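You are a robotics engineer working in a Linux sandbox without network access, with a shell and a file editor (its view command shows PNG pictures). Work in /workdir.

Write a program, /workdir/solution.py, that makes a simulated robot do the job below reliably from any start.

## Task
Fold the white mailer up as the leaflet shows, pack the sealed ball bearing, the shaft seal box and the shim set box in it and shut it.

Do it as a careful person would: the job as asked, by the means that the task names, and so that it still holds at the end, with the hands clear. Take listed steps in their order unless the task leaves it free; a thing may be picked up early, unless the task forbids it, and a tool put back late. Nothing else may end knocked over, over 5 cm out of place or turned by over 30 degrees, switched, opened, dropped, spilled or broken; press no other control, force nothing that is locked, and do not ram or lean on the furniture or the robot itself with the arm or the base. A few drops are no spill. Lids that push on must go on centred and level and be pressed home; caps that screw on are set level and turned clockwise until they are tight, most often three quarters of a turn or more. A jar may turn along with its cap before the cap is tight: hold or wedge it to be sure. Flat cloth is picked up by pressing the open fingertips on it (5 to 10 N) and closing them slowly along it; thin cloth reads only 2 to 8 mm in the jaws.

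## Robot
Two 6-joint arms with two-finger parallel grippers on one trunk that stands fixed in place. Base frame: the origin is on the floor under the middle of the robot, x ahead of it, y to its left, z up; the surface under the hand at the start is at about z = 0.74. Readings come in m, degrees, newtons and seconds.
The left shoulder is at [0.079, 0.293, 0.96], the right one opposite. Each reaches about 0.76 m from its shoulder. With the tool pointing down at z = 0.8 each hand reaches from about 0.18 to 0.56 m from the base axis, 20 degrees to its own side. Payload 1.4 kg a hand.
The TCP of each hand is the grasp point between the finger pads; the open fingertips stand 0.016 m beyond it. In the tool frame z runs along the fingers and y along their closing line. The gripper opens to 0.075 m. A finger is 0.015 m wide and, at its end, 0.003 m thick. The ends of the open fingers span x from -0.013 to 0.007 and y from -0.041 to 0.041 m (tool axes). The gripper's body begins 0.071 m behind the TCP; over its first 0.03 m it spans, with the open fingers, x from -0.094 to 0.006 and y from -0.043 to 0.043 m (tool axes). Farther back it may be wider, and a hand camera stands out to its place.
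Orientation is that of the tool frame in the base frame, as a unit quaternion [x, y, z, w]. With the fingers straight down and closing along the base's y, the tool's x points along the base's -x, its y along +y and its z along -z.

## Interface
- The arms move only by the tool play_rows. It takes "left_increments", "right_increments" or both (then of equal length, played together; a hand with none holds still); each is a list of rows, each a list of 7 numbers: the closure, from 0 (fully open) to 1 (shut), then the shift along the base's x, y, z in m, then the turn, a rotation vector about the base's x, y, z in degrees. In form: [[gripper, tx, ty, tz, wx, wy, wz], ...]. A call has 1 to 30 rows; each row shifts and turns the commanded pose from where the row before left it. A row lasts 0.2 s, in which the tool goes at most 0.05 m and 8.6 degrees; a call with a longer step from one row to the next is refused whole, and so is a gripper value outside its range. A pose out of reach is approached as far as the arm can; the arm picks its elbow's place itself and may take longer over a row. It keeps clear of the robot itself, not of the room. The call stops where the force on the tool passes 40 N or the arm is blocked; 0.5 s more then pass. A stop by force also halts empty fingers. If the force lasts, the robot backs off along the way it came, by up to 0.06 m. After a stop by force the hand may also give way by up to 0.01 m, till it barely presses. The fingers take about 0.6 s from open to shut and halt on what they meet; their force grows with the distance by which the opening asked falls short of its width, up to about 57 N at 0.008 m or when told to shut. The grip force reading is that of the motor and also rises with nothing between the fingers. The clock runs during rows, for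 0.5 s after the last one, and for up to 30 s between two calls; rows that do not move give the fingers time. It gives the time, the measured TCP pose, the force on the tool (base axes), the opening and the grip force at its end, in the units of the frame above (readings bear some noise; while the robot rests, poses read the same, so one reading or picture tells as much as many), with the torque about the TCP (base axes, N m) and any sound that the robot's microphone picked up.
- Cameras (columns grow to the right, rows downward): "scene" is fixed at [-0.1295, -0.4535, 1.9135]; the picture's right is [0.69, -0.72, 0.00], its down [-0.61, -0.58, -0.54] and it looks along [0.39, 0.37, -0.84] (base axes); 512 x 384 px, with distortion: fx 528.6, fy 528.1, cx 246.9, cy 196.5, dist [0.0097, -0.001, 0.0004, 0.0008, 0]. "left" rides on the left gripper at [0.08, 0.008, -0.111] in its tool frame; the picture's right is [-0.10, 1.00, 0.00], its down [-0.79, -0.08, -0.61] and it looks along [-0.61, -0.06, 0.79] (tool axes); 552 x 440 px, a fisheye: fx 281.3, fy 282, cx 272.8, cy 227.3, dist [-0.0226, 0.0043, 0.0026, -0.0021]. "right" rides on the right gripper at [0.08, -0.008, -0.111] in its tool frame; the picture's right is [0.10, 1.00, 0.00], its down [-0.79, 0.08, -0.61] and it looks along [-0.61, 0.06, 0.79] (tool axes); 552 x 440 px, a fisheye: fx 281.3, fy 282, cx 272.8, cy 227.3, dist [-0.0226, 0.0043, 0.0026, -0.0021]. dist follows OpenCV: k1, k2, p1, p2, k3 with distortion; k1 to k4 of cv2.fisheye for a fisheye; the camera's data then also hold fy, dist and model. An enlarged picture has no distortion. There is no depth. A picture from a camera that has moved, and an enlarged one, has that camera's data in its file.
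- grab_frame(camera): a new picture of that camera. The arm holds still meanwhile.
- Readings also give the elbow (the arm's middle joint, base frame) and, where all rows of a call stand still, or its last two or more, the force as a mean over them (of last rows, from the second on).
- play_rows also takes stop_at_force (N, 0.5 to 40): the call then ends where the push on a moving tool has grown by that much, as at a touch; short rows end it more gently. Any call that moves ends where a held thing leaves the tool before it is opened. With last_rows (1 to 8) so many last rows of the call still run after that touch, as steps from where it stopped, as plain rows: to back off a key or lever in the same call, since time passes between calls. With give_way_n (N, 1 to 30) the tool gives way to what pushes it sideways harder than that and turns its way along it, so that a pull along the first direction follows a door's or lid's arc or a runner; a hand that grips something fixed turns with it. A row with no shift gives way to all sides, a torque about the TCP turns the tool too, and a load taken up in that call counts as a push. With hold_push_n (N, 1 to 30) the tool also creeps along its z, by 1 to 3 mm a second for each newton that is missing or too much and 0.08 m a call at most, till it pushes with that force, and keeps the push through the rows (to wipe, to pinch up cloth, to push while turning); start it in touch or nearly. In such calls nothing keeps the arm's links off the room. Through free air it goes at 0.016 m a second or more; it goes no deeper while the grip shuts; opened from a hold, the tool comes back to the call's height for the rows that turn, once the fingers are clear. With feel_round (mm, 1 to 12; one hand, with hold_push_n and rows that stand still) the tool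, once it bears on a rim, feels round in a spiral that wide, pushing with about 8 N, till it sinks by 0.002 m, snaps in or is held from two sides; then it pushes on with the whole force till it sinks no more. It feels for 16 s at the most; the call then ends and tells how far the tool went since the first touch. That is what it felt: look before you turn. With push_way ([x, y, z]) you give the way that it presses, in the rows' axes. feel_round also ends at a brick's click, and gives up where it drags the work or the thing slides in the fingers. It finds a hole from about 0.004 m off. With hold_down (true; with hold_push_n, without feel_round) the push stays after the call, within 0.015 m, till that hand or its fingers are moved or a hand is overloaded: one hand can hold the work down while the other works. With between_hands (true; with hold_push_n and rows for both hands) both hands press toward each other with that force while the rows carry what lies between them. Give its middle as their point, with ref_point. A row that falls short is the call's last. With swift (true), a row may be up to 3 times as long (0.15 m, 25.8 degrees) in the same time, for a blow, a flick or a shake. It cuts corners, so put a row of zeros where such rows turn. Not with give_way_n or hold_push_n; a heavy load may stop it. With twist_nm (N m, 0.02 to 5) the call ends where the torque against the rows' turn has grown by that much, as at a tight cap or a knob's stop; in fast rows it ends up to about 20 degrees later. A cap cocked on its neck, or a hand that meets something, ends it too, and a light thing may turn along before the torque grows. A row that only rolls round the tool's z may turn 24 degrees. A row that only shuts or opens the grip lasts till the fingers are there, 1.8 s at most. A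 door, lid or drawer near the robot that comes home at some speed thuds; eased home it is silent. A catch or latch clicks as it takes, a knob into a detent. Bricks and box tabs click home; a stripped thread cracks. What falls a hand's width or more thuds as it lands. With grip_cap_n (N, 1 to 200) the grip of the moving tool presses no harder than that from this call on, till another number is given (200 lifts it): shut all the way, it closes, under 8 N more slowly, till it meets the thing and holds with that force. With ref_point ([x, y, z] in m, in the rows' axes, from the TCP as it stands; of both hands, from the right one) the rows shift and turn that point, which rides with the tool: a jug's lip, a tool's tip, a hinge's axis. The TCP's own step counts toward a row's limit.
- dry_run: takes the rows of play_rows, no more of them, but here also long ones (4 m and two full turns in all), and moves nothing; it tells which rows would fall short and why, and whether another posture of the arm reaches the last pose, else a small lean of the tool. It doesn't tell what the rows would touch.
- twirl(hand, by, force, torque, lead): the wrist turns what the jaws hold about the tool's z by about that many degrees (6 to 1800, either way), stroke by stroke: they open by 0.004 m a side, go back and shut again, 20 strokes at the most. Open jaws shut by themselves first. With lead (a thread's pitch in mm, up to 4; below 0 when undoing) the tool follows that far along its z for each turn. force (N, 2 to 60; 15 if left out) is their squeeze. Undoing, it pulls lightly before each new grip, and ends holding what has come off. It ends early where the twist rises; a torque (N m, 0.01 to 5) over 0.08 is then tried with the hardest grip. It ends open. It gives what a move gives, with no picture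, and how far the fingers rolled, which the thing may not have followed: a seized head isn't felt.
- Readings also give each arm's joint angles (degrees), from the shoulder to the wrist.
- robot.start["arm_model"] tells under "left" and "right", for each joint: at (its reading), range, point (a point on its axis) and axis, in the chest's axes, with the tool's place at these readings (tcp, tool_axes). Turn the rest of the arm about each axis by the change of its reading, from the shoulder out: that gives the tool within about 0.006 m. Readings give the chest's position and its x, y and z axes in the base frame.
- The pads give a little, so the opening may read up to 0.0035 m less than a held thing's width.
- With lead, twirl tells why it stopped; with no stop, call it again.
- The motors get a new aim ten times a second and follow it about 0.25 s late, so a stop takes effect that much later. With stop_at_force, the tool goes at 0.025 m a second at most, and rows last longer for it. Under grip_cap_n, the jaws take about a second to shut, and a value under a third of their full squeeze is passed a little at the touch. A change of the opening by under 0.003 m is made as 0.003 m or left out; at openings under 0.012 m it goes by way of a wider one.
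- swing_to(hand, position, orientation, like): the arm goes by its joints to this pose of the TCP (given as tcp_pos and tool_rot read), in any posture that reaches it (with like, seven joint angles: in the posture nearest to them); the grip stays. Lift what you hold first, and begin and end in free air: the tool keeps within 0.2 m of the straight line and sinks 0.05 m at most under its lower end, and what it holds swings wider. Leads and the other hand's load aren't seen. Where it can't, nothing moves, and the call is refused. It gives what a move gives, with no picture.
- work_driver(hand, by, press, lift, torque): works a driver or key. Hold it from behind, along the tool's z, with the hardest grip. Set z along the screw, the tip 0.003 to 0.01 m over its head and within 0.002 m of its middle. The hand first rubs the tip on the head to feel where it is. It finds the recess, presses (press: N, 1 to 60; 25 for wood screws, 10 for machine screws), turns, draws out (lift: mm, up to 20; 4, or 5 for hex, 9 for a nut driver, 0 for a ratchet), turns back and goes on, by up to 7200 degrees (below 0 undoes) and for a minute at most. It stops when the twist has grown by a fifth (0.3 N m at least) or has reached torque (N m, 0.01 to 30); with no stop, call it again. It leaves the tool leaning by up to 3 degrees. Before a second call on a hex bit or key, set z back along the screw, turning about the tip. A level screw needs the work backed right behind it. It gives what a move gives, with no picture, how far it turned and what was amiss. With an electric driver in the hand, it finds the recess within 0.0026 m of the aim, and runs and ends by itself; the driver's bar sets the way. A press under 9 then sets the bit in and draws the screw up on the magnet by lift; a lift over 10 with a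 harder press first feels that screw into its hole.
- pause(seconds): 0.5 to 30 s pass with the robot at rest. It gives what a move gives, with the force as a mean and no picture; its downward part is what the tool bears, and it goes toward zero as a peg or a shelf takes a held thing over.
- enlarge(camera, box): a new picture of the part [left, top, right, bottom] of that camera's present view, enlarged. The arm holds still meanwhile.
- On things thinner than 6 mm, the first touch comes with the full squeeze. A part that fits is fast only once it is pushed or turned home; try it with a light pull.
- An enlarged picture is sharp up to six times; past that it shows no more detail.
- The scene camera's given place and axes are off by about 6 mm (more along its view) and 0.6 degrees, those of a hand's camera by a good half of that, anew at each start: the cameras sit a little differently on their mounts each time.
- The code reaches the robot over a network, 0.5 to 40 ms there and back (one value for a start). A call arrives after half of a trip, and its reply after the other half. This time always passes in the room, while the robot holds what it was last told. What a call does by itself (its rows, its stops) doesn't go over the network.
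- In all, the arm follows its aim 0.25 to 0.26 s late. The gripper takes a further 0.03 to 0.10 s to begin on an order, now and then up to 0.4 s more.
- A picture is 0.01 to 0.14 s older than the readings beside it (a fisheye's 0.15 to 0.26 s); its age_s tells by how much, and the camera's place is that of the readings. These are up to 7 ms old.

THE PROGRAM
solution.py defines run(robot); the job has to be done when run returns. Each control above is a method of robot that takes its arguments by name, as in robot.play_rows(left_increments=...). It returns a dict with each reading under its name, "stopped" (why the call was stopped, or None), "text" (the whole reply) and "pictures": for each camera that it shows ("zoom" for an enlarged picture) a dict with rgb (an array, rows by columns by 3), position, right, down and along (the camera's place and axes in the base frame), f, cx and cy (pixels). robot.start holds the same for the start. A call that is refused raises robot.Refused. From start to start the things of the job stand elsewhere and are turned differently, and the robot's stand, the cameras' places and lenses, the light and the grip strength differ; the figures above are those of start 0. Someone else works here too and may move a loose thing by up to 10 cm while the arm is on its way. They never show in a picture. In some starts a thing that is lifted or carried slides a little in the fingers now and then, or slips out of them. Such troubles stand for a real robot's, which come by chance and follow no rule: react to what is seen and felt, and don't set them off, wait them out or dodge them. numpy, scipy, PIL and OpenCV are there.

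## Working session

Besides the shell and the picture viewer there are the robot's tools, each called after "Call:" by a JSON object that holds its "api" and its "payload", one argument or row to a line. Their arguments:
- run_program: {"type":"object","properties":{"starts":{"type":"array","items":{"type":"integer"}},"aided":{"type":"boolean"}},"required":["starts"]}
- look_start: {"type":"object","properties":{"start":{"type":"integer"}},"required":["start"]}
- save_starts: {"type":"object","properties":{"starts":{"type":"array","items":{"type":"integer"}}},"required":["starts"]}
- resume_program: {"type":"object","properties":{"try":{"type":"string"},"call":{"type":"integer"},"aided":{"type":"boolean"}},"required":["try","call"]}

Start 0 reads:
time: 0.0
left_tcp_pos: [0.3563, 0.17, 0.9502]
left_tool_rot: [0.004, 1.0, -0.007, 0.004]
left_wrist_force: [-0.1, -0.3, 1.1]
left_wrist_torque: [0.01, -0.04, -0.02]
left_gripper_width: 0.075
left_grasp_force: 0.1
left_joint angles: [20.7, 19.9, 0.0, 87.9, 71.5, 89.5, 20.2]
left_elbow: [0.163, 0.2611, 1.208]
right_tcp_pos: [0.3197, -0.0869, 0.9506]
right_tool_rot: [-0.01, 1.0, 0.01, 0.001]
right_wrist_force: [-0.6, 0.3, -1.0]
right_wrist_torque: [0.02, -0.01, -0.03]
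right_gripper_width: 0.075
right_grasp_force: 0.0
right_joint angles: [34.8, 21.6, 0.0, 85.5, 72.3, 89.1, 33.7]
right_elbow: [0.1559, -0.2329, 1.206]
chest position: [0.0, 0.0, 0.96]
chest axes: [[1.0, 0.0, 0.0], [0.0, 1.0, 0.0], [0.0, 0.0, 1.0]]
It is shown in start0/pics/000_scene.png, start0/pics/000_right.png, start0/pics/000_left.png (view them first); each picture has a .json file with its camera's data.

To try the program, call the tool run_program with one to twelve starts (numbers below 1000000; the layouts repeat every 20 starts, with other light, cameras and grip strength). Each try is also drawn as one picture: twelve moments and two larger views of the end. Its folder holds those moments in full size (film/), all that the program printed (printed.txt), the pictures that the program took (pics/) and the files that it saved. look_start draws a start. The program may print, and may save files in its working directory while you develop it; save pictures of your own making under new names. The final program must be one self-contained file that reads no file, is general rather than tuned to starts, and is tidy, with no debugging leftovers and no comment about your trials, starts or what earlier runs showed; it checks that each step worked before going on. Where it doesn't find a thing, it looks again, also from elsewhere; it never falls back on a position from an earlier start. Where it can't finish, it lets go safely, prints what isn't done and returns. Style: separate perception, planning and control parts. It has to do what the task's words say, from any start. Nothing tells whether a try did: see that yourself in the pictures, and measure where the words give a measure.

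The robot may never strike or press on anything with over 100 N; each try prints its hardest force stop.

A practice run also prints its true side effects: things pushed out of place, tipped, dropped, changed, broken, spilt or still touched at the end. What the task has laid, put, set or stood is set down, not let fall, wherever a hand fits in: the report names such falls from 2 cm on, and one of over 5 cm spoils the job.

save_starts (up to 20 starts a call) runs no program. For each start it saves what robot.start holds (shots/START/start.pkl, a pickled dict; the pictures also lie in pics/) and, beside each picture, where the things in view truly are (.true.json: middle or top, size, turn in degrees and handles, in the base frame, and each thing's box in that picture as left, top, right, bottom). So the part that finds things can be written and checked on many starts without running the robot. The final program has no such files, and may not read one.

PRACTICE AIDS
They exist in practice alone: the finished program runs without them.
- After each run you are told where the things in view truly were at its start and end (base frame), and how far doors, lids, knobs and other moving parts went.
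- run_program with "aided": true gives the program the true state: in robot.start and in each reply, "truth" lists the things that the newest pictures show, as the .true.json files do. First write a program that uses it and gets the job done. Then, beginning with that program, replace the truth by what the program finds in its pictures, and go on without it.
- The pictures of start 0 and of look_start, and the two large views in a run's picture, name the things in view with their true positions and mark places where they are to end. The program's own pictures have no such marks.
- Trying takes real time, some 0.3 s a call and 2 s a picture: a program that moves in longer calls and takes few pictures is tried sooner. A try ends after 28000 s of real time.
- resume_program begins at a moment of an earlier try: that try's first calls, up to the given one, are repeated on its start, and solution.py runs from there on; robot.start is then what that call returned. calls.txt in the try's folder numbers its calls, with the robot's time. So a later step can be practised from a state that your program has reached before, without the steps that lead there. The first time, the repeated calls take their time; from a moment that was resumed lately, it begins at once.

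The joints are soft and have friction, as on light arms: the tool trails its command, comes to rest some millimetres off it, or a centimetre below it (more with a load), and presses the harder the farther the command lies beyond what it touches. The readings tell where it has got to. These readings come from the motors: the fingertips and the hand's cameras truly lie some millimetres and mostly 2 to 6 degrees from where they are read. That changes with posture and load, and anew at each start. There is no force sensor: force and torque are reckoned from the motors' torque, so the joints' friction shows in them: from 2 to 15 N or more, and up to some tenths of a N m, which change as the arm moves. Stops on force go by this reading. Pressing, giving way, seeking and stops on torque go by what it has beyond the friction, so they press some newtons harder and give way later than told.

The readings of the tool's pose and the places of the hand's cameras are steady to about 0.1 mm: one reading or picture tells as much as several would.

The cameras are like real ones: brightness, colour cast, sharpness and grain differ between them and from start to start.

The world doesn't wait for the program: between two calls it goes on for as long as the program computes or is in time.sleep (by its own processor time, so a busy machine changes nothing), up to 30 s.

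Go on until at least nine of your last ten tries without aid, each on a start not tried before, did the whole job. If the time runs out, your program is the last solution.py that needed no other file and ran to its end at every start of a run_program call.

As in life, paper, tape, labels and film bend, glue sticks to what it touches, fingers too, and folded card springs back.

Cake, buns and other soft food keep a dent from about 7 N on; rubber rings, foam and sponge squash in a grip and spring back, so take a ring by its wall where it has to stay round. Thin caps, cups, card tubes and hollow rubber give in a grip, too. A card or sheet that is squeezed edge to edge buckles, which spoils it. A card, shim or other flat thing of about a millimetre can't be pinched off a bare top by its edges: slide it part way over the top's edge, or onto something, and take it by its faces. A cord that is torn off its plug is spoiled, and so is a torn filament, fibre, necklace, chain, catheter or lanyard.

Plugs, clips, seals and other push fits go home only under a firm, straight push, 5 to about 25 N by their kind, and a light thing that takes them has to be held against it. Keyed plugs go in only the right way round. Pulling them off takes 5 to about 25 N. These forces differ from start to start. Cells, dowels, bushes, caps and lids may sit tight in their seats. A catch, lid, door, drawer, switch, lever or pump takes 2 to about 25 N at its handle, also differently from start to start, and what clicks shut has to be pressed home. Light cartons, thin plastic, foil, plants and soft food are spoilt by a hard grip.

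```bash
cd /workdir; ls -laR . | head -50; cat start0/pics/*.json; nproc; free -g; python3 -V
```

```text
.:
total 16
drwxr-xr-x  4 agent agent 4096 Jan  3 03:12 .
drwxr-xr-x 22 root  root  4096 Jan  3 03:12 ..
drwxr-xr-x  2 agent agent 4096 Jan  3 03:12 pics
drwxr-xr-x  3 agent agent 4096 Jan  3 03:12 start0

./pics:
total 8
drwxr-xr-x 2 agent agent 4096 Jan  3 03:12 .
drwxr-xr-x 4 agent agent 4096 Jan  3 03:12 ..

./start0:
total 12
drwxr-xr-x 3 agent agent 4096 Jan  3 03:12 .
drwxr-xr-x 4 agent agent 4096 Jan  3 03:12 ..
drwxr-xr-x 2 agent agent 4096 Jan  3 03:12 pics

./start0/pics:
total 968
drwxr-xr-x 2 agent agent   4096 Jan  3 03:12 .
drwxr-xr-x 3 agent agent   4096 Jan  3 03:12 ..
-rw-r--r-- 1 agent agent    277 Jan  1  1970 000_left.json
-rw-r--r-- 1 agent agent 349559 Jan  1  1970 000_left.png
-rw-r--r-- 1 agent agent    276 Jan  1  1970 000_right.json
-rw-r--r-- 1 agent agent 322772 Jan  1  1970 000_right.png
-rw-r--r-- 1 agent agent    274 Jan  1  1970 000_scene.json
-rw-r--r-- 1 agent agent 293785 Jan  1  1970 000_scene.png
{"position": [0.2754, 0.1787, 1.0593], "right": [0.1076, 0.9941, -0.0126], "down": [0.7805, -0.0766, 0.6205], "along": [0.6158, -0.0766, -0.7841], "f": 281.3, "cx": 272.8, "cy": 227.3, "fy": 282.0, "dist": [-0.0226, 0.0043, 0.0026, -0.0021], "model": "fisheye", "age_s": 0.225}{"position": [0.2385, -0.0978, 1.0627], "right": [-0.1152, 0.9932, 0.0182], "down": [0.7848, 0.0797, 0.6145], "along": [0.6089, 0.0852, -0.7887], "f": 281.3, "cx": 272.8, "cy": 227.3, "fy": 282.0, "dist": [-0.0226, 0.0043, 0.0026, -0.0021], "model": "fisheye", "age_s": 0.219}{"position": [-0.1295, -0.4535, 1.9135], "right": [0.689, -0.7247, 0.0], "down": [-0.6108, -0.5808, -0.5381], "along": [0.39, 0.3708, -0.8429], "f": 528.6, "cx": 246.9, "cy": 196.5, "fy": 528.1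, "dist": [0.0097, -0.001, 0.0004, 0.0008, 0], "model": "radial", "age_s": 0.102}2
               total        used        free      shared  buff/cache   available
Mem:               3           0           3           0           0           3
Swap:              0           0           0
Python 3.13.15
```

View /workdir/start0/pics/000_scene.png

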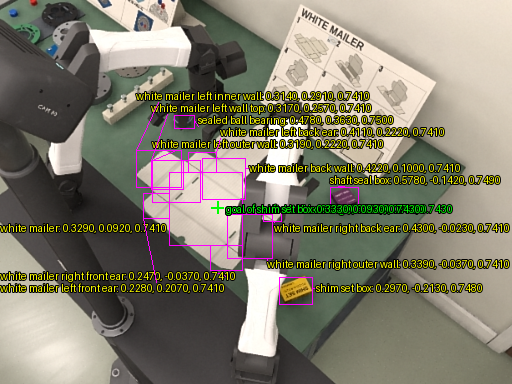

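View /workdir/start0/pics/000_right.png

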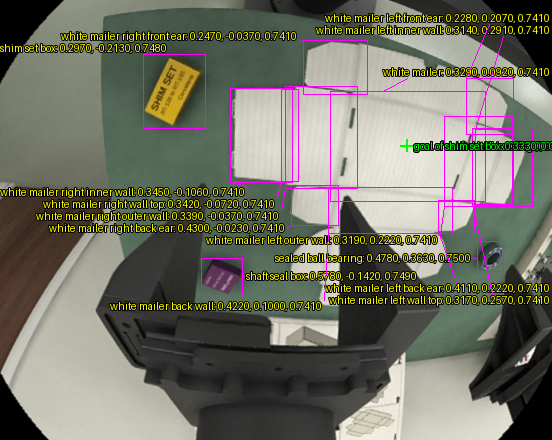

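View /workdir/start0/pics/000_left.png

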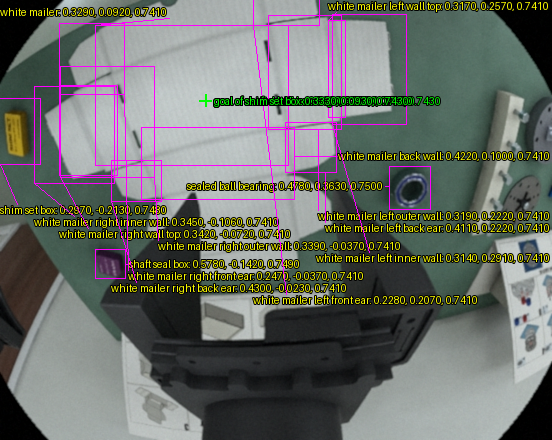

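Call:
{"api": "save_starts", "payload": {
  "starts": [0,1,2,3,4,5,6,7,8,9,10,11,12,13,14,15,16,17,18,19]
}}

```text
shots/0: start.pkl, pics/000_scene.true.json, pics/000_right.true.json, pics/000_left.true.json
shots/1: start.pkl, pics/000_scene.true.json, pics/000_right.true.json, pics/000_left.true.json
shots/2: start.pkl, pics/000_scene.true.json, pics/000_right.true.json, pics/000_left.true.json
shots/3: start.pkl, pics/000_scene.true.json, pics/000_right.true.json, pics/000_left.true.json
shots/4: start.pkl, pics/000_scene.true.json, pics/000_right.true.json, pics/000_left.true.json
shots/5: start.pkl, pics/000_scene.true.json, pics/000_right.true.json, pics/000_left.true.json
shots/6: start.pkl, pics/000_scene.true.json, pics/000_right.true.json, pics/000_left.true.json
shots/7: start.pkl, pics/000_scene.true.json, pics/000_right.true.json, pics/000_left.true.json
shots/8: start.pkl, pics/000_scene.true.json, pics/000_right.true.json, pics/000_left.true.json
shots/9: start.pkl, pics/000_scene.true.json, pics/000_right.true.json, pics/000_left.true.json
shots/10: start.pkl, pics/000_scene.true.json, pics/000_right.true.json, pics/000_left.true.json
shots/11: start.pkl, pics/000_scene.true.json, pics/000_right.true.json, pics/000_left.true.json
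shots/12: start.pkl, pics/000_scene.true.json, pics/000_right.true.json, pics/000_left.true.json
shots/13: start.pkl, pics/000_scene.true.json, pics/000_right.true.json, pics/000_left.true.json
shots/14: start.pkl, pics/000_scene.true.json, pics/000_right.true.json, pics/000_left.true.json
shots/15: start.pkl, pics/000_scene.true.json, pics/000_right.true.json, pics/000_left.true.json
shots/16: start.pkl, pics/000_scene.true.json, pics/000_right.true.json, pics/000_left.true.json
shots/17: start.pkl, pics/000_scene.true.json, pics/000_right.true.json, pics/000_left.true.json
shots/18: start.pkl, pics/000_scene.true.json, pics/000_right.true.json, pics/000_left.true.json
shots/19: start.pkl, pics/000_scene.true.json, pics/000_right.true.json, pics/000_left.true.json
```

```bash
cd /workdir; ls shots/0 shots/0/pics; cat shots/0/pics/000_scene.true.json; echo; python3 -c "
import pickle
d=pickle.load(open('shots/0/start.pkl','rb'))
for k,v in d.items():
    if k=='pictures':
        for c,p in v.items():
            print(c,{a:(b.shape if a=='rgb' else b) for a,b in p.items()})
    else: print(k,':',v)
"; pip list 2>/dev/null
```

```text
shots/0:
pics
start.pkl

shots/0/pics:
000_left.json
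000_left.png
000_left.true.json
000_right.json
000_right.png
000_right.true.json
000_scene.json
000_scene.png
000_scene.true.json
{"time_s": 0.0, "things": [{"name": "white mailer", "centre": [0.329, 0.092, 0.741], "size": [0.196, 0.123, 0.003], "yaw": -86.0, "tilt": 0, "foot_top_z": [0.74, 0.743], "box": [169, 172, 242, 245]}, {"name": "sealed ball bearing", "centre": [0.478, 0.363, 0.75], "size": [0.055, 0.055, 0.02], "yaw": -57.0, "tilt": 0, "foot_top_z": [0.74, 0.76], "box": [174, 115, 194, 128]}, {"name": "white mailer inside", "top": [0.333, 0.093, 0.743], "size": [0.152, 0.096], "yaw": -86.0}, {"name": "shaft seal box", "centre": [0.578, -0.142, 0.749], "size": [0.05, 0.05, 0.018], "yaw": -21.0, "tilt": 0, "foot_top_z": [0.74, 0.758], "box": [330, 187, 358, 211]}, {"name": "shim set box", "centre": [0.297, -0.213, 0.748], "size": [0.07, 0.04, 0.017], "yaw": 155.0, "tilt": 0, "foot_top_z": [0.74, 0.757], "box": [279, 277, 312, 304]}, {"name": "white mailer right inner wall", "centre": [0.345, -0.106, 0.741], "handles": [[0.347, -0.129, 0.741]], "moves": "turns", "axis": [-1.0, -0.08, 0.0], "pivot": [0.342, -0.075, 0.741], "now": 0.0, "shut_open": [90.0, 0.0]}, {"name": "white mailer right wall top", "centre": [0.342, -0.072, 0.741], "moves": "turns", "axis": [-1.0, -0.08, 0.0], "pivot": [0.342, -0.068, 0.741], "now": 0.0, "shut_open": [90.0, 0.0]}, {"name": "white mailer right outer wall", "centre": [0.339, -0.037, 0.741], "moves": "turns", "axis": [-1.0, -0.08, 0.0], "pivot": [0.337, -0.006, 0.741], "now": 0.0, "shut_open": [90.0, 0.0], "box": [227, 214, 272, 258]}, {"name": "white mailer left outer wall", "centre": [0.319, 0.222, 0.741], "moves": "turns", "axis": [1.0, 0.08, 0.0], "pivot": [0.322, 0.19, 0.741], "now": 0.0, "shut_open": [90.0, 0.0], "box": [152, 160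, 200, 202]}, {"name": "white mailer left back ear", "centre": [0.411, 0.222, 0.741], "handles": [[0.406, 0.243, 0.741]], "moves": "turns", "axis": [1.0, 0.08, 0.0], "pivot": [0.415, 0.194, 0.741], "now": 0.0, "shut_open": [90.0, 0.0], "box": [188, 152, 216, 172]}, {"name": "white mailer right front ear", "centre": [0.247, -0.037, 0.741], "handles": [[0.253, -0.058, 0.741]], "moves": "turns", "axis": [-1.0, -0.08, 0.0], "pivot": [0.243, -0.009, 0.741], "now": -0.0, "shut_open": [90.0, 0.0], "box": [210, 245, 242, 270]}, {"name": "white mailer left wall top", "centre": [0.317, 0.257, 0.741], "moves": "turns", "axis": [1.0, 0.08, 0.0], "pivot": [0.317, 0.253, 0.741], "now": 0.0, "shut_open": [90.0, 0.0], "box": [151, 160, 183, 189]}, {"name": "white mailer back wall", "centre": [0.422, 0.1, 0.741], "moves": "turns", "axis": [0.08, -1.0, 0.0], "pivot": [0.391, 0.097, 0.741], "now": -0.0, "shut_open": [90.0, 0.0], "box": [202, 158, 245, 199]}, {"name": "white mailer left inner wall", "centre": [0.314, 0.291, 0.741], "handles": [[0.312, 0.314, 0.741]], "moves": "turns", "axis": [1.0, 0.08, 0.0], "pivot": [0.316, 0.26, 0.741], "now": 0.0, "shut_open": [90.0, 0.0], "box": [136, 150, 181, 187]}, {"name": "white mailer right back ear", "centre": [0.43, -0.023, 0.741], "handles": [[0.428, -0.045, 0.741]], "moves": "turns", "axis": [-1.0, -0.08, 0.0], "pivot": [0.43, 0.005, 0.741], "now": 0.0, "shut_open": [90.0, 0.0], "box": [263, 211, 281, 221]}, {"name": "white mailer left front ear", "centre": [0.228, 0.207, 0.741], "handles": [[0.231, 0.23, 0.741]], "moves": "turns", "axis": [1.0, 0.08, 0.0], "pivot": [0.228, 0.18, 0.741], "now": -0.0, "shut_open": [90.0, 0.0], "box": [143, 193, 169, 218]}]}
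stopped : None
text : time: 0.0
left_tcp_pos: [0.3563, 0.17, 0.9502]
left_tool_rot: [0.004, 1.0, -0.007, 0.004]
left_wrist_force: [-0.1, -0.3, 1.1]
left_wrist_torque: [0.01, -0.04, -0.02]
left_gripper_width: 0.075
left_grasp_force: 0.1
left_joint angles: [20.7, 19.9, 0.0, 87.9, 71.5, 89.5, 20.2]
left_elbow: [0.163, 0.2611, 1.208]
right_tcp_pos: [0.3197, -0.0869, 0.9506]
right_tool_rot: [-0.01, 1.0, 0.01, 0.001]
right_wrist_force: [-0.6, 0.3, -1.0]
right_wrist_torque: [0.02, -0.01, -0.03]
right_gripper_width: 0.075
right_grasp_force: 0.0
right_joint angles: [34.8, 21.6, 0.0, 85.5, 72.3, 89.1, 33.7]
right_elbow: [0.1559, -0.2329, 1.206]
chest position: [0.0, 0.0, 0.96]
chest axes: [[1.0, 0.0, 0.0], [0.0, 1.0, 0.0], [0.0, 0.0, 1.0]]
time : 0.0
left_tcp_pos : [0.3563, 0.17, 0.9502]
left_tool_rot : [0.004, 1.0, -0.007, 0.004]
left_wrist_force : [-0.1, -0.3, 1.1]
left_wrist_torque : [0.01, -0.04, -0.02]
left_gripper_width : 0.075
left_grasp_force : 0.1
left_joint angles : [20.7, 19.9, 0.0, 87.9, 71.5, 89.5, 20.2]
left_elbow : [0.163, 0.2611, 1.208]
right_tcp_pos : [0.3197, -0.0869, 0.9506]
right_tool_rot : [-0.01, 1.0, 0.01, 0.001]
right_wrist_force : [-0.6, 0.3, -1.0]
right_wrist_torque : [0.02, -0.01, -0.03]
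right_gripper_width : 0.075
right_grasp_force : 0.0
right_joint angles : [34.8, 21.6, 0.0, 85.5, 72.3, 89.1, 33.7]
right_elbow : [0.1559, -0.2329, 1.206]
chest position : [0.0, 0.0, 0.96]
chest axes : [[1.0, 0.0, 0.0], [0.0, 1.0, 0.0], [0.0, 0.0, 1.0]]
scene {'position': array([-0.1295, -0.4535,  1.9135]), 'right': array([ 0.689 , -0.7247,  0.    ]), 'down': array([-0.6108, -0.5808, -0.5381]), 'along': array([ 0.39  ,  0.3708, -0.8429]), 'f': 528.6, 'cx': 246.9, 'cy': 196.5, 'fy': 528.1, 'dist': array([ 0.0097, -0.001 ,  0.0004,  0.0008,  0.    ]), 'model': 'radial', 'age_s': 0.102, 'rgb': (384, 512, 3)}
right {'position': array([ 0.2385, -0.0978,  1.0627]), 'right': array([-0.1152,  0.9932,  0.0182]), 'down': array([0.7848, 0.0797, 0.6145]), 'along': array([ 0.6089,  0.0852, -0.7887]), 'f': 281.3, 'cx': 272.8, 'cy': 227.3, 'fy': 282.0, 'dist': array([-0.0226,  0.0043,  0.0026, -0.0021]), 'model': 'fisheye', 'age_s': 0.219, 'rgb': (440, 552, 3)}
left {'position': array([0.2754, 0.1787, 1.0593]), 'right': array([ 0.1076,  0.9941, -0.0126]), 'down': array([ 0.7805, -0.0766,  0.6205]), 'along': array([ 0.6158, -0.0766, -0.7841]), 'f': 281.3, 'cx': 272.8, 'cy': 227.3, 'fy': 282.0, 'dist': array([-0.0226,  0.0043,  0.0026, -0.0021]), 'model': 'fisheye', 'age_s': 0.225, 'rgb': (440, 552, 3)}
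arm_model : {'left': {'at': [20.73, 19.87, 0.0, 87.86, 71.54, 89.45, 20.19], 'range': [[-148.0, 173.0], [-88.0, 118.0], [0.0, 0.0], [2.0, 175.0], [-88.0, 88.0], [2.0, 178.0], [-118.0, 118.0]], 'point': [[0.06, 0.3, -0.0409], [0.0787, 0.2929, 0.0], [0.0787, 0.2929, 0.0], [0.1626, 0.2611, 0.2483], [0.398, 0.1721, 0.2308], [0.4358, 0.1578, 0.1573], [0.3992, 0.1713, 0.1215]], 'axis': [[0.0, 0.0, -1.0], [0.3539, 0.9353, 0.0], [0.0, 0.0, 0.0], [0.3539, 0.9353, 0.0], [0.3539, 0.9353, 0.0], [0.9352, -0.3539, 0.0127], [-0.0085, 0.0134, 0.9999]], 'slides': [False, False, False, False, False, False, False], 'tcp': [0.3563, 0.17, -0.0098], 'tool_axes': [[-0.9999, 0.0093, -0.0087], [0.0095, 0.9999, -0.0133], [0.0085, -0.0134, -0.9999]]}, 'right': {'at': [34.76, 21.57, 0.0, 85.5, 72.31, 89.15, 33.7], 'range': [[-148.0, 173.0], [-88.0, 118.0], [0.0, 0.0], [2.0, 175.0], [-88.0, 88.0], [2.0, 178.0], [-118.0, 118.0]], 'point': [[0.06, -0.3, -0.0409], [0.0764, -0.2886, 0.0], [0.0764, -0.2886, 0.0], [0.1561, -0.2333, 0.2455], [0.363, -0.0897, 0.231], [0.3962, -0.0667, 0.1574], [0.3637, -0.0886, 0.1217]], 'axis': [[0.0, 0.0, 1.0], [-0.5701, 0.8216, 0.0], [0.0, 0.0, 0.0], [-0.5701, 0.8216, 0.0], [-0.5701, 0.8216, 0.0], [-0.8215, -0.57, -0.011], [0.0005, 0.0185, -0.9998]], 'slides': [False, False, False, False, False, False, False], 'tcp': [0.3198, -0.087, -0.0093], 'tool_axes': [[-0.9998, -0.0185, -0.0009], [-0.0185, 0.9997, 0.0185], [0.0005, 0.0185, -0.9998]]}}
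```

```bash
cd /workdir; mkdir -p tmp; python3 -c "
import pickle, numpy as np
from PIL import Image
ims=[]
for s in range(20):
    d=pickle.load(open(f'shots/{s}/start.pkl','rb'))
    ims.append(d['pictures']['scene']['rgb'])
for k in range(2):
    rows=[np.hstack(ims[k*9+i*3:k*9+i*3+3]) for i in range(3)]
    Image.fromarray(np.vstack(rows)).save(f'tmp/scenes{k}.png')
import json
for s in range(20):
    th={}
    for c in ['scene','left','right']:
        for t in json.load(open(f'shots/{s}/pics/000_{c}.true.json'))['things']:
            th[t['name']]=t
    d=pickle.load(open(f'shots/{s}/start.pkl','rb'))
    print(s, d['pictures']['scene']['position'], d['left_tcp_pos'], d['right_tcp_pos'])
    for n,t in th.items():
        if 'moves' not in t and 'inside' not in n: print('    ',n,t.get('centre'),t.get('size'),t.get('yaw'))
"
```

```text
0 [-0.1295 -0.4535  1.9135] [0.3563, 0.17, 0.9502] [0.3197, -0.0869, 0.9506]
     white mailer [0.329, 0.092, 0.741] [0.196, 0.123, 0.003] -86.0
     sealed ball bearing [0.478, 0.363, 0.75] [0.055, 0.055, 0.02] -57.0
     shaft seal box [0.578, -0.142, 0.749] [0.05, 0.05, 0.018] -21.0
     shim set box [0.297, -0.213, 0.748] [0.07, 0.04, 0.017] 155.0
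1 [-0.1655  1.1218  1.928 ] [0.312, 0.1101, 0.952] [0.265, -0.4574, 1.001]
     white mailer [0.341, 0.045, 0.741] [0.196, 0.123, 0.003] -57.0
     sealed ball bearing [0.456, 0.328, 0.75] [0.055, 0.055, 0.02] -172.0
     shaft seal box [0.394, -0.22, 0.749] [0.05, 0.05, 0.018] -129.0
     shim set box [0.561, -0.183, 0.748] [0.07, 0.04, 0.017] 88.0
2 [0.2164 0.6774 1.3666] [0.305, 0.132, 0.9737] [0.3327, -0.2161, 0.9492]
     white mailer [0.293, 0.004, 0.741] [0.196, 0.123, 0.003] -80.0
     sealed ball bearing [0.493, 0.26, 0.75] [0.055, 0.055, 0.02] 142.0
     shaft seal box [0.572, -0.191, 0.749] [0.05, 0.05, 0.018] -109.0
     shim set box [0.426, -0.263, 0.748] [0.07, 0.04, 0.017] -108.0
3 [0.2069 0.623  1.5322] [0.3614, 0.1649, 0.9514] [0.3492, -0.1812, 0.95]
     white mailer [0.293, 0.03, 0.741] [0.196, 0.123, 0.003] -105.0
     sealed ball bearing [0.558, 0.316, 0.75] [0.055, 0.055, 0.02] 120.0
     shaft seal box [0.56, -0.239, 0.749] [0.05, 0.05, 0.018] 138.0
     shim set box [0.406, -0.27, 0.748] [0.07, 0.04, 0.017] 31.0
4 [0.2183 0.6383 1.4414] [0.3484, 0.1927, 0.9503] [0.3566, -0.1666, 0.9504]
     white mailer [0.335, 0.08, 0.741] [0.196, 0.123, 0.003] -113.0
     sealed ball bearing [0.525, 0.217, 0.75] [0.055, 0.055, 0.02] 180.0
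     shaft seal box [0.533, -0.231, 0.749] [0.05, 0.05, 0.018] 131.0
     shim set box [0.387, -0.243, 0.748] [0.07, 0.04, 0.017] 66.0
5 [0.2633 0.5843 1.4317] [0.3273, 0.0754, 0.9516] [0.3799, -0.2713, 0.9495]
     white mailer [0.351, -0.009, 0.741] [0.196, 0.123, 0.003] -100.0
     sealed ball bearing [0.501, 0.242, 0.75] [0.055, 0.055, 0.02] 137.0
     shaft seal box [0.364, -0.31, 0.749] [0.05, 0.05, 0.018] -55.0
     shim set box [0.567, -0.254, 0.748] [0.07, 0.04, 0.017] -25.0
6 [0.1438 0.5412 1.4465] [0.2639, 0.0736, 1.0011] [0.2819, -0.1797, 1.0164]
     white mailer [0.361, -0.029, 0.741] [0.196, 0.123, 0.003] -75.0
     sealed ball bearing [0.508, 0.228, 0.75] [0.055, 0.055, 0.02] -120.0
     shaft seal box [0.62, -0.307, 0.749] [0.05, 0.05, 0.018] -147.0
     shim set box [0.408, -0.376, 0.748] [0.07, 0.04, 0.017] 144.0
7 [0.1334 0.8502 1.5723] [0.2731, 0.0199, 0.9524] [0.2952, -0.2608, 0.949]
     white mailer [0.388, -0.117, 0.741] [0.196, 0.123, 0.003] -69.0
     sealed ball bearing [0.595, 0.195, 0.75] [0.055, 0.055, 0.02] -72.0
     shaft seal box [0.611, -0.249, 0.749] [0.05, 0.05, 0.018] -142.0
     shim set box [0.545, -0.355, 0.748] [0.07, 0.04, 0.017] 13.0
8 [ 0.2296 -0.7152  1.3793] [0.3137, 0.1058, 0.9836] [0.2568, -0.0926, 1.0005]
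     white mailer [0.28, 0.051, 0.741] [0.196, 0.123, 0.003] -77.0
     sealed ball bearing [0.479, 0.262, 0.75] [0.055, 0.055, 0.02] -164.0
     shaft seal box [0.55, -0.162, 0.749] [0.05, 0.05, 0.018] -28.0
     shim set box [0.415, -0.313, 0.748] [0.07, 0.04, 0.017] -22.0
9 [0.104  0.6379 1.3541] [0.2618, 0.0766, 0.9859] [0.3368, -0.2074, 0.9494]
     white mailer [0.321, 0.035, 0.741] [0.196, 0.123, 0.003] -93.0
     sealed ball bearing [0.525, 0.222, 0.75] [0.055, 0.055, 0.02] -56.0
     shaft seal box [0.441, -0.243, 0.749] [0.05, 0.05, 0.018] -121.0
     shim set box [0.575, -0.214, 0.748] [0.07, 0.04, 0.017] -51.0
10 [0.2724 0.6881 1.3399] [0.2707, 0.0392, 0.9938] [0.3503, -0.2951, 0.9492]
     white mailer [0.319, -0.076, 0.741] [0.196, 0.123, 0.003] -93.0
     sealed ball bearing [0.527, 0.22, 0.75] [0.055, 0.055, 0.02] 76.0
     shaft seal box [0.612, -0.308, 0.749] [0.05, 0.05, 0.018] -89.0
     shim set box [0.439, -0.317, 0.748] [0.07, 0.04, 0.017] -53.0
11 [0.0139 0.7619 1.7841] [0.2605, 0.073, 0.9833] [0.3093, -0.1218, 0.9496]
     white mailer [0.331, -0.001, 0.741] [0.196, 0.123, 0.003] -90.0
     sealed ball bearing [0.477, 0.334, 0.75] [0.055, 0.055, 0.02] -121.0
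     shaft seal box [0.584, -0.193, 0.749] [0.05, 0.05, 0.018] -78.0
     shim set box [0.42, -0.291, 0.748] [0.07, 0.04, 0.017] 17.0
12 [0.2542 0.6255 1.3307] [0.2682, 0.0502, 0.9513] [0.3556, -0.2518, 0.9496]
     white mailer [0.332, -0.022, 0.741] [0.196, 0.123, 0.003] -111.0
     sealed ball bearing [0.532, 0.173, 0.75] [0.055, 0.055, 0.02] 154.0
     shaft seal box [0.5, -0.274, 0.749] [0.05, 0.05, 0.018] -165.0
     shim set box [0.411, -0.342, 0.748] [0.07, 0.04, 0.017] 40.0
13 [ 0.1206 -0.5921  1.4293] [0.3646, 0.2067, 0.9504] [0.2462, -0.1091, 1.0206]
     white mailer [0.401, 0.063, 0.741] [0.196, 0.123, 0.003] -73.0
     sealed ball bearing [0.425, 0.316, 0.75] [0.055, 0.055, 0.02] -162.0
     shaft seal box [0.578, -0.134, 0.749] [0.05, 0.05, 0.018] -63.0
     shim set box [0.527, -0.282, 0.748] [0.07, 0.04, 0.017] -116.0
     head bolt [0.395, 0.47, 0.769] [0.016, 0.016, 0.05] 90.0
14 [0.2188 0.6727 1.385 ] [0.2743, 0.0305, 0.9514] [0.302, -0.2555, 0.9491]
     white mailer [0.28, -0.091, 0.741] [0.196, 0.123, 0.003] -120.0
     sealed ball bearing [0.501, 0.244, 0.75] [0.055, 0.055, 0.02] -80.0
     shaft seal box [0.474, -0.355, 0.749] [0.05, 0.05, 0.018] 36.0
     shim set box [0.283, -0.357, 0.748] [0.07, 0.04, 0.017] -31.0
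15 [ 0.2348 -0.6625  1.5701] [0.3594, 0.1586, 0.9509] [0.2695, -0.4516, 0.9899]
     white mailer [0.361, 0.077, 0.741] [0.196, 0.123, 0.003] -105.0
     sealed ball bearing [0.613, 0.277, 0.75] [0.055, 0.055, 0.02] 31.0
     shaft seal box [0.628, -0.179, 0.749] [0.05, 0.05, 0.018] -47.0
     shim set box [0.489, -0.21, 0.748] [0.07, 0.04, 0.017] -105.0
16 [ 0.2288 -0.8383  1.3906] [0.275, 0.0032, 0.9516] [0.2711, -0.2905, 1.0201]
     white mailer [0.253, -0.181, 0.741] [0.196, 0.123, 0.003] -74.0
     sealed ball bearing [0.458, 0.16, 0.75] [0.055, 0.055, 0.02] -1.0
     shaft seal box [0.543, -0.379, 0.749] [0.05, 0.05, 0.018] -149.0
     shim set box [0.453, -0.371, 0.748] [0.07, 0.04, 0.017] -111.0
17 [0.1544 0.602  1.5659] [0.341, 0.2045, 0.9765] [0.3124, -0.1117, 0.9495]
     white mailer [0.304, 0.096, 0.741] [0.196, 0.123, 0.003] -89.0
     sealed ball bearing [0.619, 0.347, 0.75] [0.055, 0.055, 0.02] -119.0
     shaft seal box [0.558, -0.166, 0.749] [0.05, 0.05, 0.018] 44.0
     shim set box [0.392, -0.217, 0.748] [0.07, 0.04, 0.017] 107.0
18 [0.0035 0.7333 1.3741] [0.3564, 0.1787, 0.9492] [0.3272, -0.0764, 0.9495]
     white mailer [0.358, 0.106, 0.741] [0.196, 0.123, 0.003] -55.0
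     sealed ball bearing [0.603, 0.408, 0.75] [0.055, 0.055, 0.02] 69.0
     shaft seal box [0.471, -0.261, 0.749] [0.05, 0.05, 0.018] -110.0
     shim set box [0.331, -0.146, 0.748] [0.07, 0.04, 0.017] -174.0
19 [-0.2393  1.1215  1.9177] [0.3176, 0.0977, 0.9507] [0.322, -0.5272, 0.9511]
     white mailer [0.33, 0.023, 0.741] [0.196, 0.123, 0.003] -111.0
     sealed ball bearing [0.592, 0.308, 0.75] [0.055, 0.055, 0.02] -53.0
     shaft seal box [0.586, -0.224, 0.749] [0.05, 0.05, 0.018] 17.0
     shim set box [0.377, -0.201, 0.748] [0.07, 0.04, 0.017] -76.0
```

View /workdir/tmp/scenes0.png

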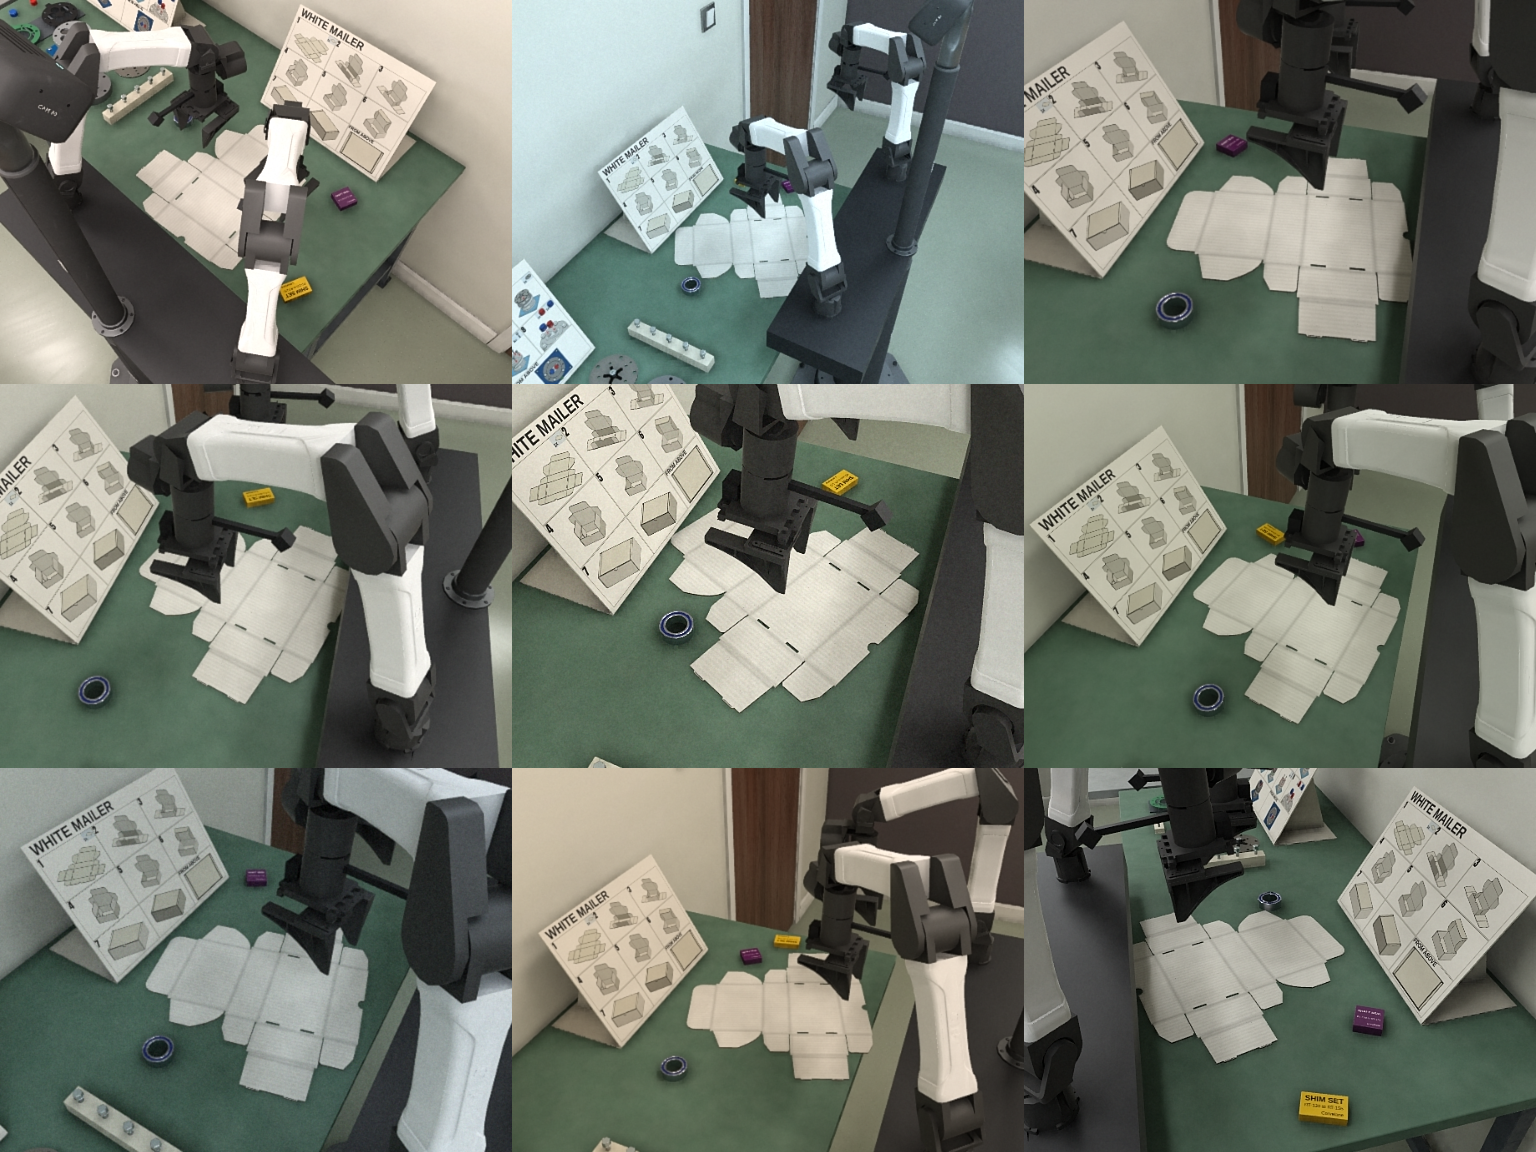

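```bash
cd /workdir; cat > solution.py <<'EOF'
import numpy as np, json, pickle
from PIL import Image
def run(robot):
    print(json.dumps(robot.start.get('truth')))
    print([m for m in dir(robot) if not m.startswith('_')])
    for i,box in enumerate([[0,80,200,270],[10,130,100,200],[60,100,150,170],[100,80,190,150],[30,180,120,260],[80,150,190,230]]):
        r=robot.enlarge(camera='scene',box=box)
        print(r['text'])
        print({k:(v.shape if k=='rgb' else v) for k,v in r['pictures']['zoom'].items()})
    r=robot.enlarge(camera='scene',box=[160,170,400,350])
EOF
```

```text
(no output)
```

Call:
{"api": "run_program", "payload": {
  "starts": [7],
  "aided": true
}}

```text
start 7: the program ran to its end; ended at 0 s after 7 calls; force stops 0; side effects: none; picture: runs/002_start7/film.png
truly, at the start (base frame, m): white mailer middle [0.388, -0.117, 0.741], turned -69.0 degrees; sealed ball bearing middle [0.595, 0.195, 0.75], turned -72.0 degrees; white mailer inside top [0.391, -0.115, 0.743], turned -69.0 degrees; shaft seal box middle [0.611, -0.249, 0.749], turned -142.0 degrees; shim set box middle [0.545, -0.355, 0.748], turned 13.0 degrees; white mailer right front ear middle [0.347, -0.264, 0.741], turned to -0.0 degrees (shut 90.0, open 0.0); white mailer left wall top middle [0.327, 0.036, 0.741], turned to 0.0 degrees (shut 90.0, open 0.0); white mailer left inner wall middle [0.315, 0.068, 0.741], turned to 0.0 degrees (shut 90.0, open 0.0); white mailer left outer wall middle [0.34, 0.004, 0.741], turned to 0.0 degrees (shut 90.0, open 0.0); white mailer left front ear middle [0.258, -0.037, 0.741], turned to -0.0 degrees (shut 90.0, open 0.0); white mailer front wall middle [0.301, -0.151, 0.741], turned to 0.0 degrees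 (shut 90.0, open 0.0); white mailer right outer wall middle [0.435, -0.238, 0.741], turned to 0.0 degrees (shut 90.0, open 0.0); white mailer right wall top middle [0.448, -0.27, 0.741], turned to 0.0 degrees (shut 90.0, open 0.0); white mailer left back ear middle [0.428, 0.031, 0.741], turned to 0.0 degrees (shut 90.0, open 0.0); white mailer right inner wall middle [0.461, -0.302, 0.741], turned to 0.0 degrees (shut 90.0, open 0.0); white mailer back wall middle [0.474, -0.083, 0.741], turned to -0.0 degrees (shut 90.0, open 0.0)
truly, at the end (base frame, m): white mailer middle [0.388, -0.117, 0.741], turned -69.0 degrees; sealed ball bearing middle [0.595, 0.195, 0.75], turned -72.0 degrees; white mailer inside top [0.391, -0.115, 0.743], turned -69.0 degrees; shaft seal box middle [0.611, -0.249, 0.749], turned -142.0 degrees; shim set box middle [0.545, -0.355, 0.748], turned 13.0 degrees; white mailer right front ear middle [0.347, -0.264, 0.741], turned to -0.0 degrees (shut 90.0, open 0.0); white mailer left wall top middle [0.327, 0.036, 0.741], turned to 0.0 degrees (shut 90.0, open 0.0); white mailer left inner wall middle [0.315, 0.068, 0.741], turned to 0.0 degrees (shut 90.0, open 0.0); white mailer left outer wall middle [0.34, 0.004, 0.741], turned to 0.0 degrees (shut 90.0, open 0.0); white mailer left front ear middle [0.258, -0.037, 0.741], turned to -0.0 degrees (shut 90.0, open 0.0); white mailer front wall middle [0.301, -0.151, 0.741], turned to 0.0 degrees (shut 90.0, open 0.0); white mailer right outer wall middle [0.435, -0.238, 0.741], turned to 0.0 degrees (shut 90.0, open 0.0); white mailer right wall top middle [0.448, -0.27, 0.741], turned to 0.0 degrees (shut 90.0, open 0.0); white mailer left back ear middle [0.428, 0.031, 0.741],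 turned to 0.0 degrees (shut 90.0, open 0.0); white mailer right inner wall middle [0.461, -0.302, 0.741], turned to 0.0 degrees (shut 90.0, open 0.0); white mailer back wall middle [0.474, -0.083, 0.741], turned to -0.0 degrees (shut 90.0, open 0.0)
truly, parts that move: white mailer right front ear turns from 90 (shut) to 0 (open) degrees: -0 at the start, -0 to -0 on the way, -0 at the end; white mailer left wall top turns from 90 (shut) to 0 (open) degrees: 0 at the start, 0 to 0 on the way, 0 at the end; white mailer left inner wall turns from 90 (shut) to 0 (open) degrees: 0 at the start, 0 to 0 on the way, 0 at the end; white mailer left outer wall turns from 90 (shut) to 0 (open) degrees: 0 at the start, 0 to 0 on the way, 0 at the end; white mailer left front ear turns from 90 (shut) to 0 (open) degrees: -0 at the start, -0 to -0 on the way, -0 at the end; white mailer front wall turns from 90 (shut) to 0 (open) degrees: 0 at the start, 0 to 0 on the way, 0 at the end; white mailer right outer wall turns from 90 (shut) to 0 (open) degrees: 0 at the start, 0 to 0 on the way, 0 at the end; white mailer right wall top turns from 90 (shut) to 0 (open) degrees: 0 at the start, 0 to 0 on the way, 0 at the end
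": [90.0, 0.0]}, {"name": "white mailer left back ear", "centre": [0.428, 0.031, 0.741], "handles": [[0.416, 0.05, 0.741]], "moves": "turns", "axis": [0.93, 0.37, 0.0], "pivot": [0.44, 0.006, 0.741], "now": 0.0, "shut_open": [90.0, 0.0]}, {"name": "white mailer right inner wall", "centre": [0.461, -0.302, 0.741], "handles": [[0.469, -0.324, 0.741]], "moves": "turns", "axis": [-0.93, -0.37, 0.0], "pivot": [0.449, -0.273, 0.741], "now": 0.0, "shut_open": [90.0, 0.0]}, {"name": "white mailer back wall", "centre": [0.474, -0.083, 0.741], "moves": "turns", "axis": [0.37, -0.93, 0.0], "pivot": [0.445, -0.094, 0.741], "now": -0.0, "shut_open": [90.0, 0.0]}]
['Refused', 'start']
2.02 times; it has an f, cx and cy of its own
{'position': array([0.1334, 0.8502, 1.5723]), 'right': array([-0.9192, -0.3939,  0.    ]), 'down': array([-0.2299,  0.5365, -0.812 ]), 'along': array([ 0.3198, -0.7463, -0.5837]), 'f': 1067.8, 'cx': 538.9, 'cy': 235.3, 'age_s': 0.042, 'rgb': (384, 512, 3)}
5.48 times; it has an f, cx and cy of its own
{'position': array([0.1334, 0.8502, 1.5723]), 'right': array([-0.9192, -0.3939,  0.    ]), 'down': array([-0.2299,  0.5365, -0.812 ]), 'along': array([ 0.3198, -0.7463, -0.5837]), 'f': 2898.4, 'cx': 1307.6, 'cy': 364.7, 'age_s': 0.062, 'rgb': (384, 512, 3)}
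5.48 times; it has an f, cx and cy of its own
{'position': array([0.1334, 0.8502, 1.5723]), 'right': array([-0.9192, -0.3939,  0.    ]), 'down': array([-0.2299,  0.5365, -0.812 ]), 'along': array([ 0.3198, -0.7463, -0.5837]), 'f': 2898.4, 'cx': 1033.7, 'cy': 529.3, 'age_s': 0.092, 'rgb': (384, 512, 3)}
5.48 times; it has an f, cx and cy of its own
{'position': array([0.1334, 0.8502, 1.5723]), 'right': array([-0.9192, -0.3939,  0.    ]), 'down': array([-0.2299,  0.5365, -0.812 ]), 'along': array([ 0.3198, -0.7463, -0.5837]), 'f': 2898.4, 'cx': 814.8, 'cy': 639.0, 'age_s': 0.046, 'rgb': (384, 512, 3)}
4.80 times; it has an f, cx and cy of its own
{'position': array([0.1334, 0.8502, 1.5723]), 'right': array([-0.9192, -0.3939,  0.    ]), 'down': array([-0.2299,  0.5365, -0.812 ]), 'along': array([ 0.3198, -0.7463, -0.5837]), 'f': 2536.2, 'cx': 1080.3, 'cy': 79.1, 'age_s': 0.066, 'rgb': (384, 512, 3)}
4.66 times; it has an f, cx and cy of its own
{'position': array([0.1334, 0.8502, 1.5723]), 'right': array([-0.9192, -0.3939,  0.    ]), 'down': array([-0.2299,  0.5365, -0.812 ]), 'along': array([ 0.3198, -0.7463, -0.5837]), 'f': 2463.0, 'cx': 777.3, 'cy': 222.2, 'age_s': 0.096, 'rgb': (384, 512, 3)}
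```

```bash
cd /workdir; ls -R runs/002_start7; cat runs/002_start7/calls.txt; python3 -c "
from PIL import Image
import numpy as np,glob
f=sorted(glob.glob('runs/002_start7/pics/*zoom*.png'));print(f)
ims=[np.array(Image.open(x).convert('RGB')) for x in f]
ims=ims+[ims[0]*0]*(9-len(ims))
Image.fromarray(np.vstack([np.hstack(ims[i*3:i*3+3]) for i in range(3)])).save('tmp/a.png')
"
```

```text
runs/002_start7:
calls.txt
film
film.png
pics
printed.txt
solution.py

runs/002_start7/film:
00_0s.png
01_0s.png
02_0s.png
03_0s.png
04_0s.png
05_0s.png
06_0s.png
07_0s.png
08_0s.png
09_0s.png
10_0s.png
11_0s.png

runs/002_start7/pics:
000_left.json
000_left.png
000_right.json
000_right.png
000_scene.json
000_scene.png
001_zoom.json
001_zoom.png
002_zoom.json
002_zoom.png
003_zoom.json
003_zoom.png
004_zoom.json
004_zoom.png
005_zoom.json
005_zoom.png
006_zoom.json
006_zoom.png
007_zoom.json
007_zoom.png
1 0.0 s enlarge
2 0.1 s enlarge
3 0.1 s enlarge
4 0.1 s enlarge
5 0.1 s enlarge
6 0.1 s enlarge
7 0.2 s enlarge
['runs/002_start7/pics/001_zoom.png', 'runs/002_start7/pics/002_zoom.png', 'runs/002_start7/pics/003_zoom.png', 'runs/002_start7/pics/004_zoom.png', 'runs/002_start7/pics/005_zoom.png', 'runs/002_start7/pics/006_zoom.png', 'runs/002_start7/pics/007_zoom.png']
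```

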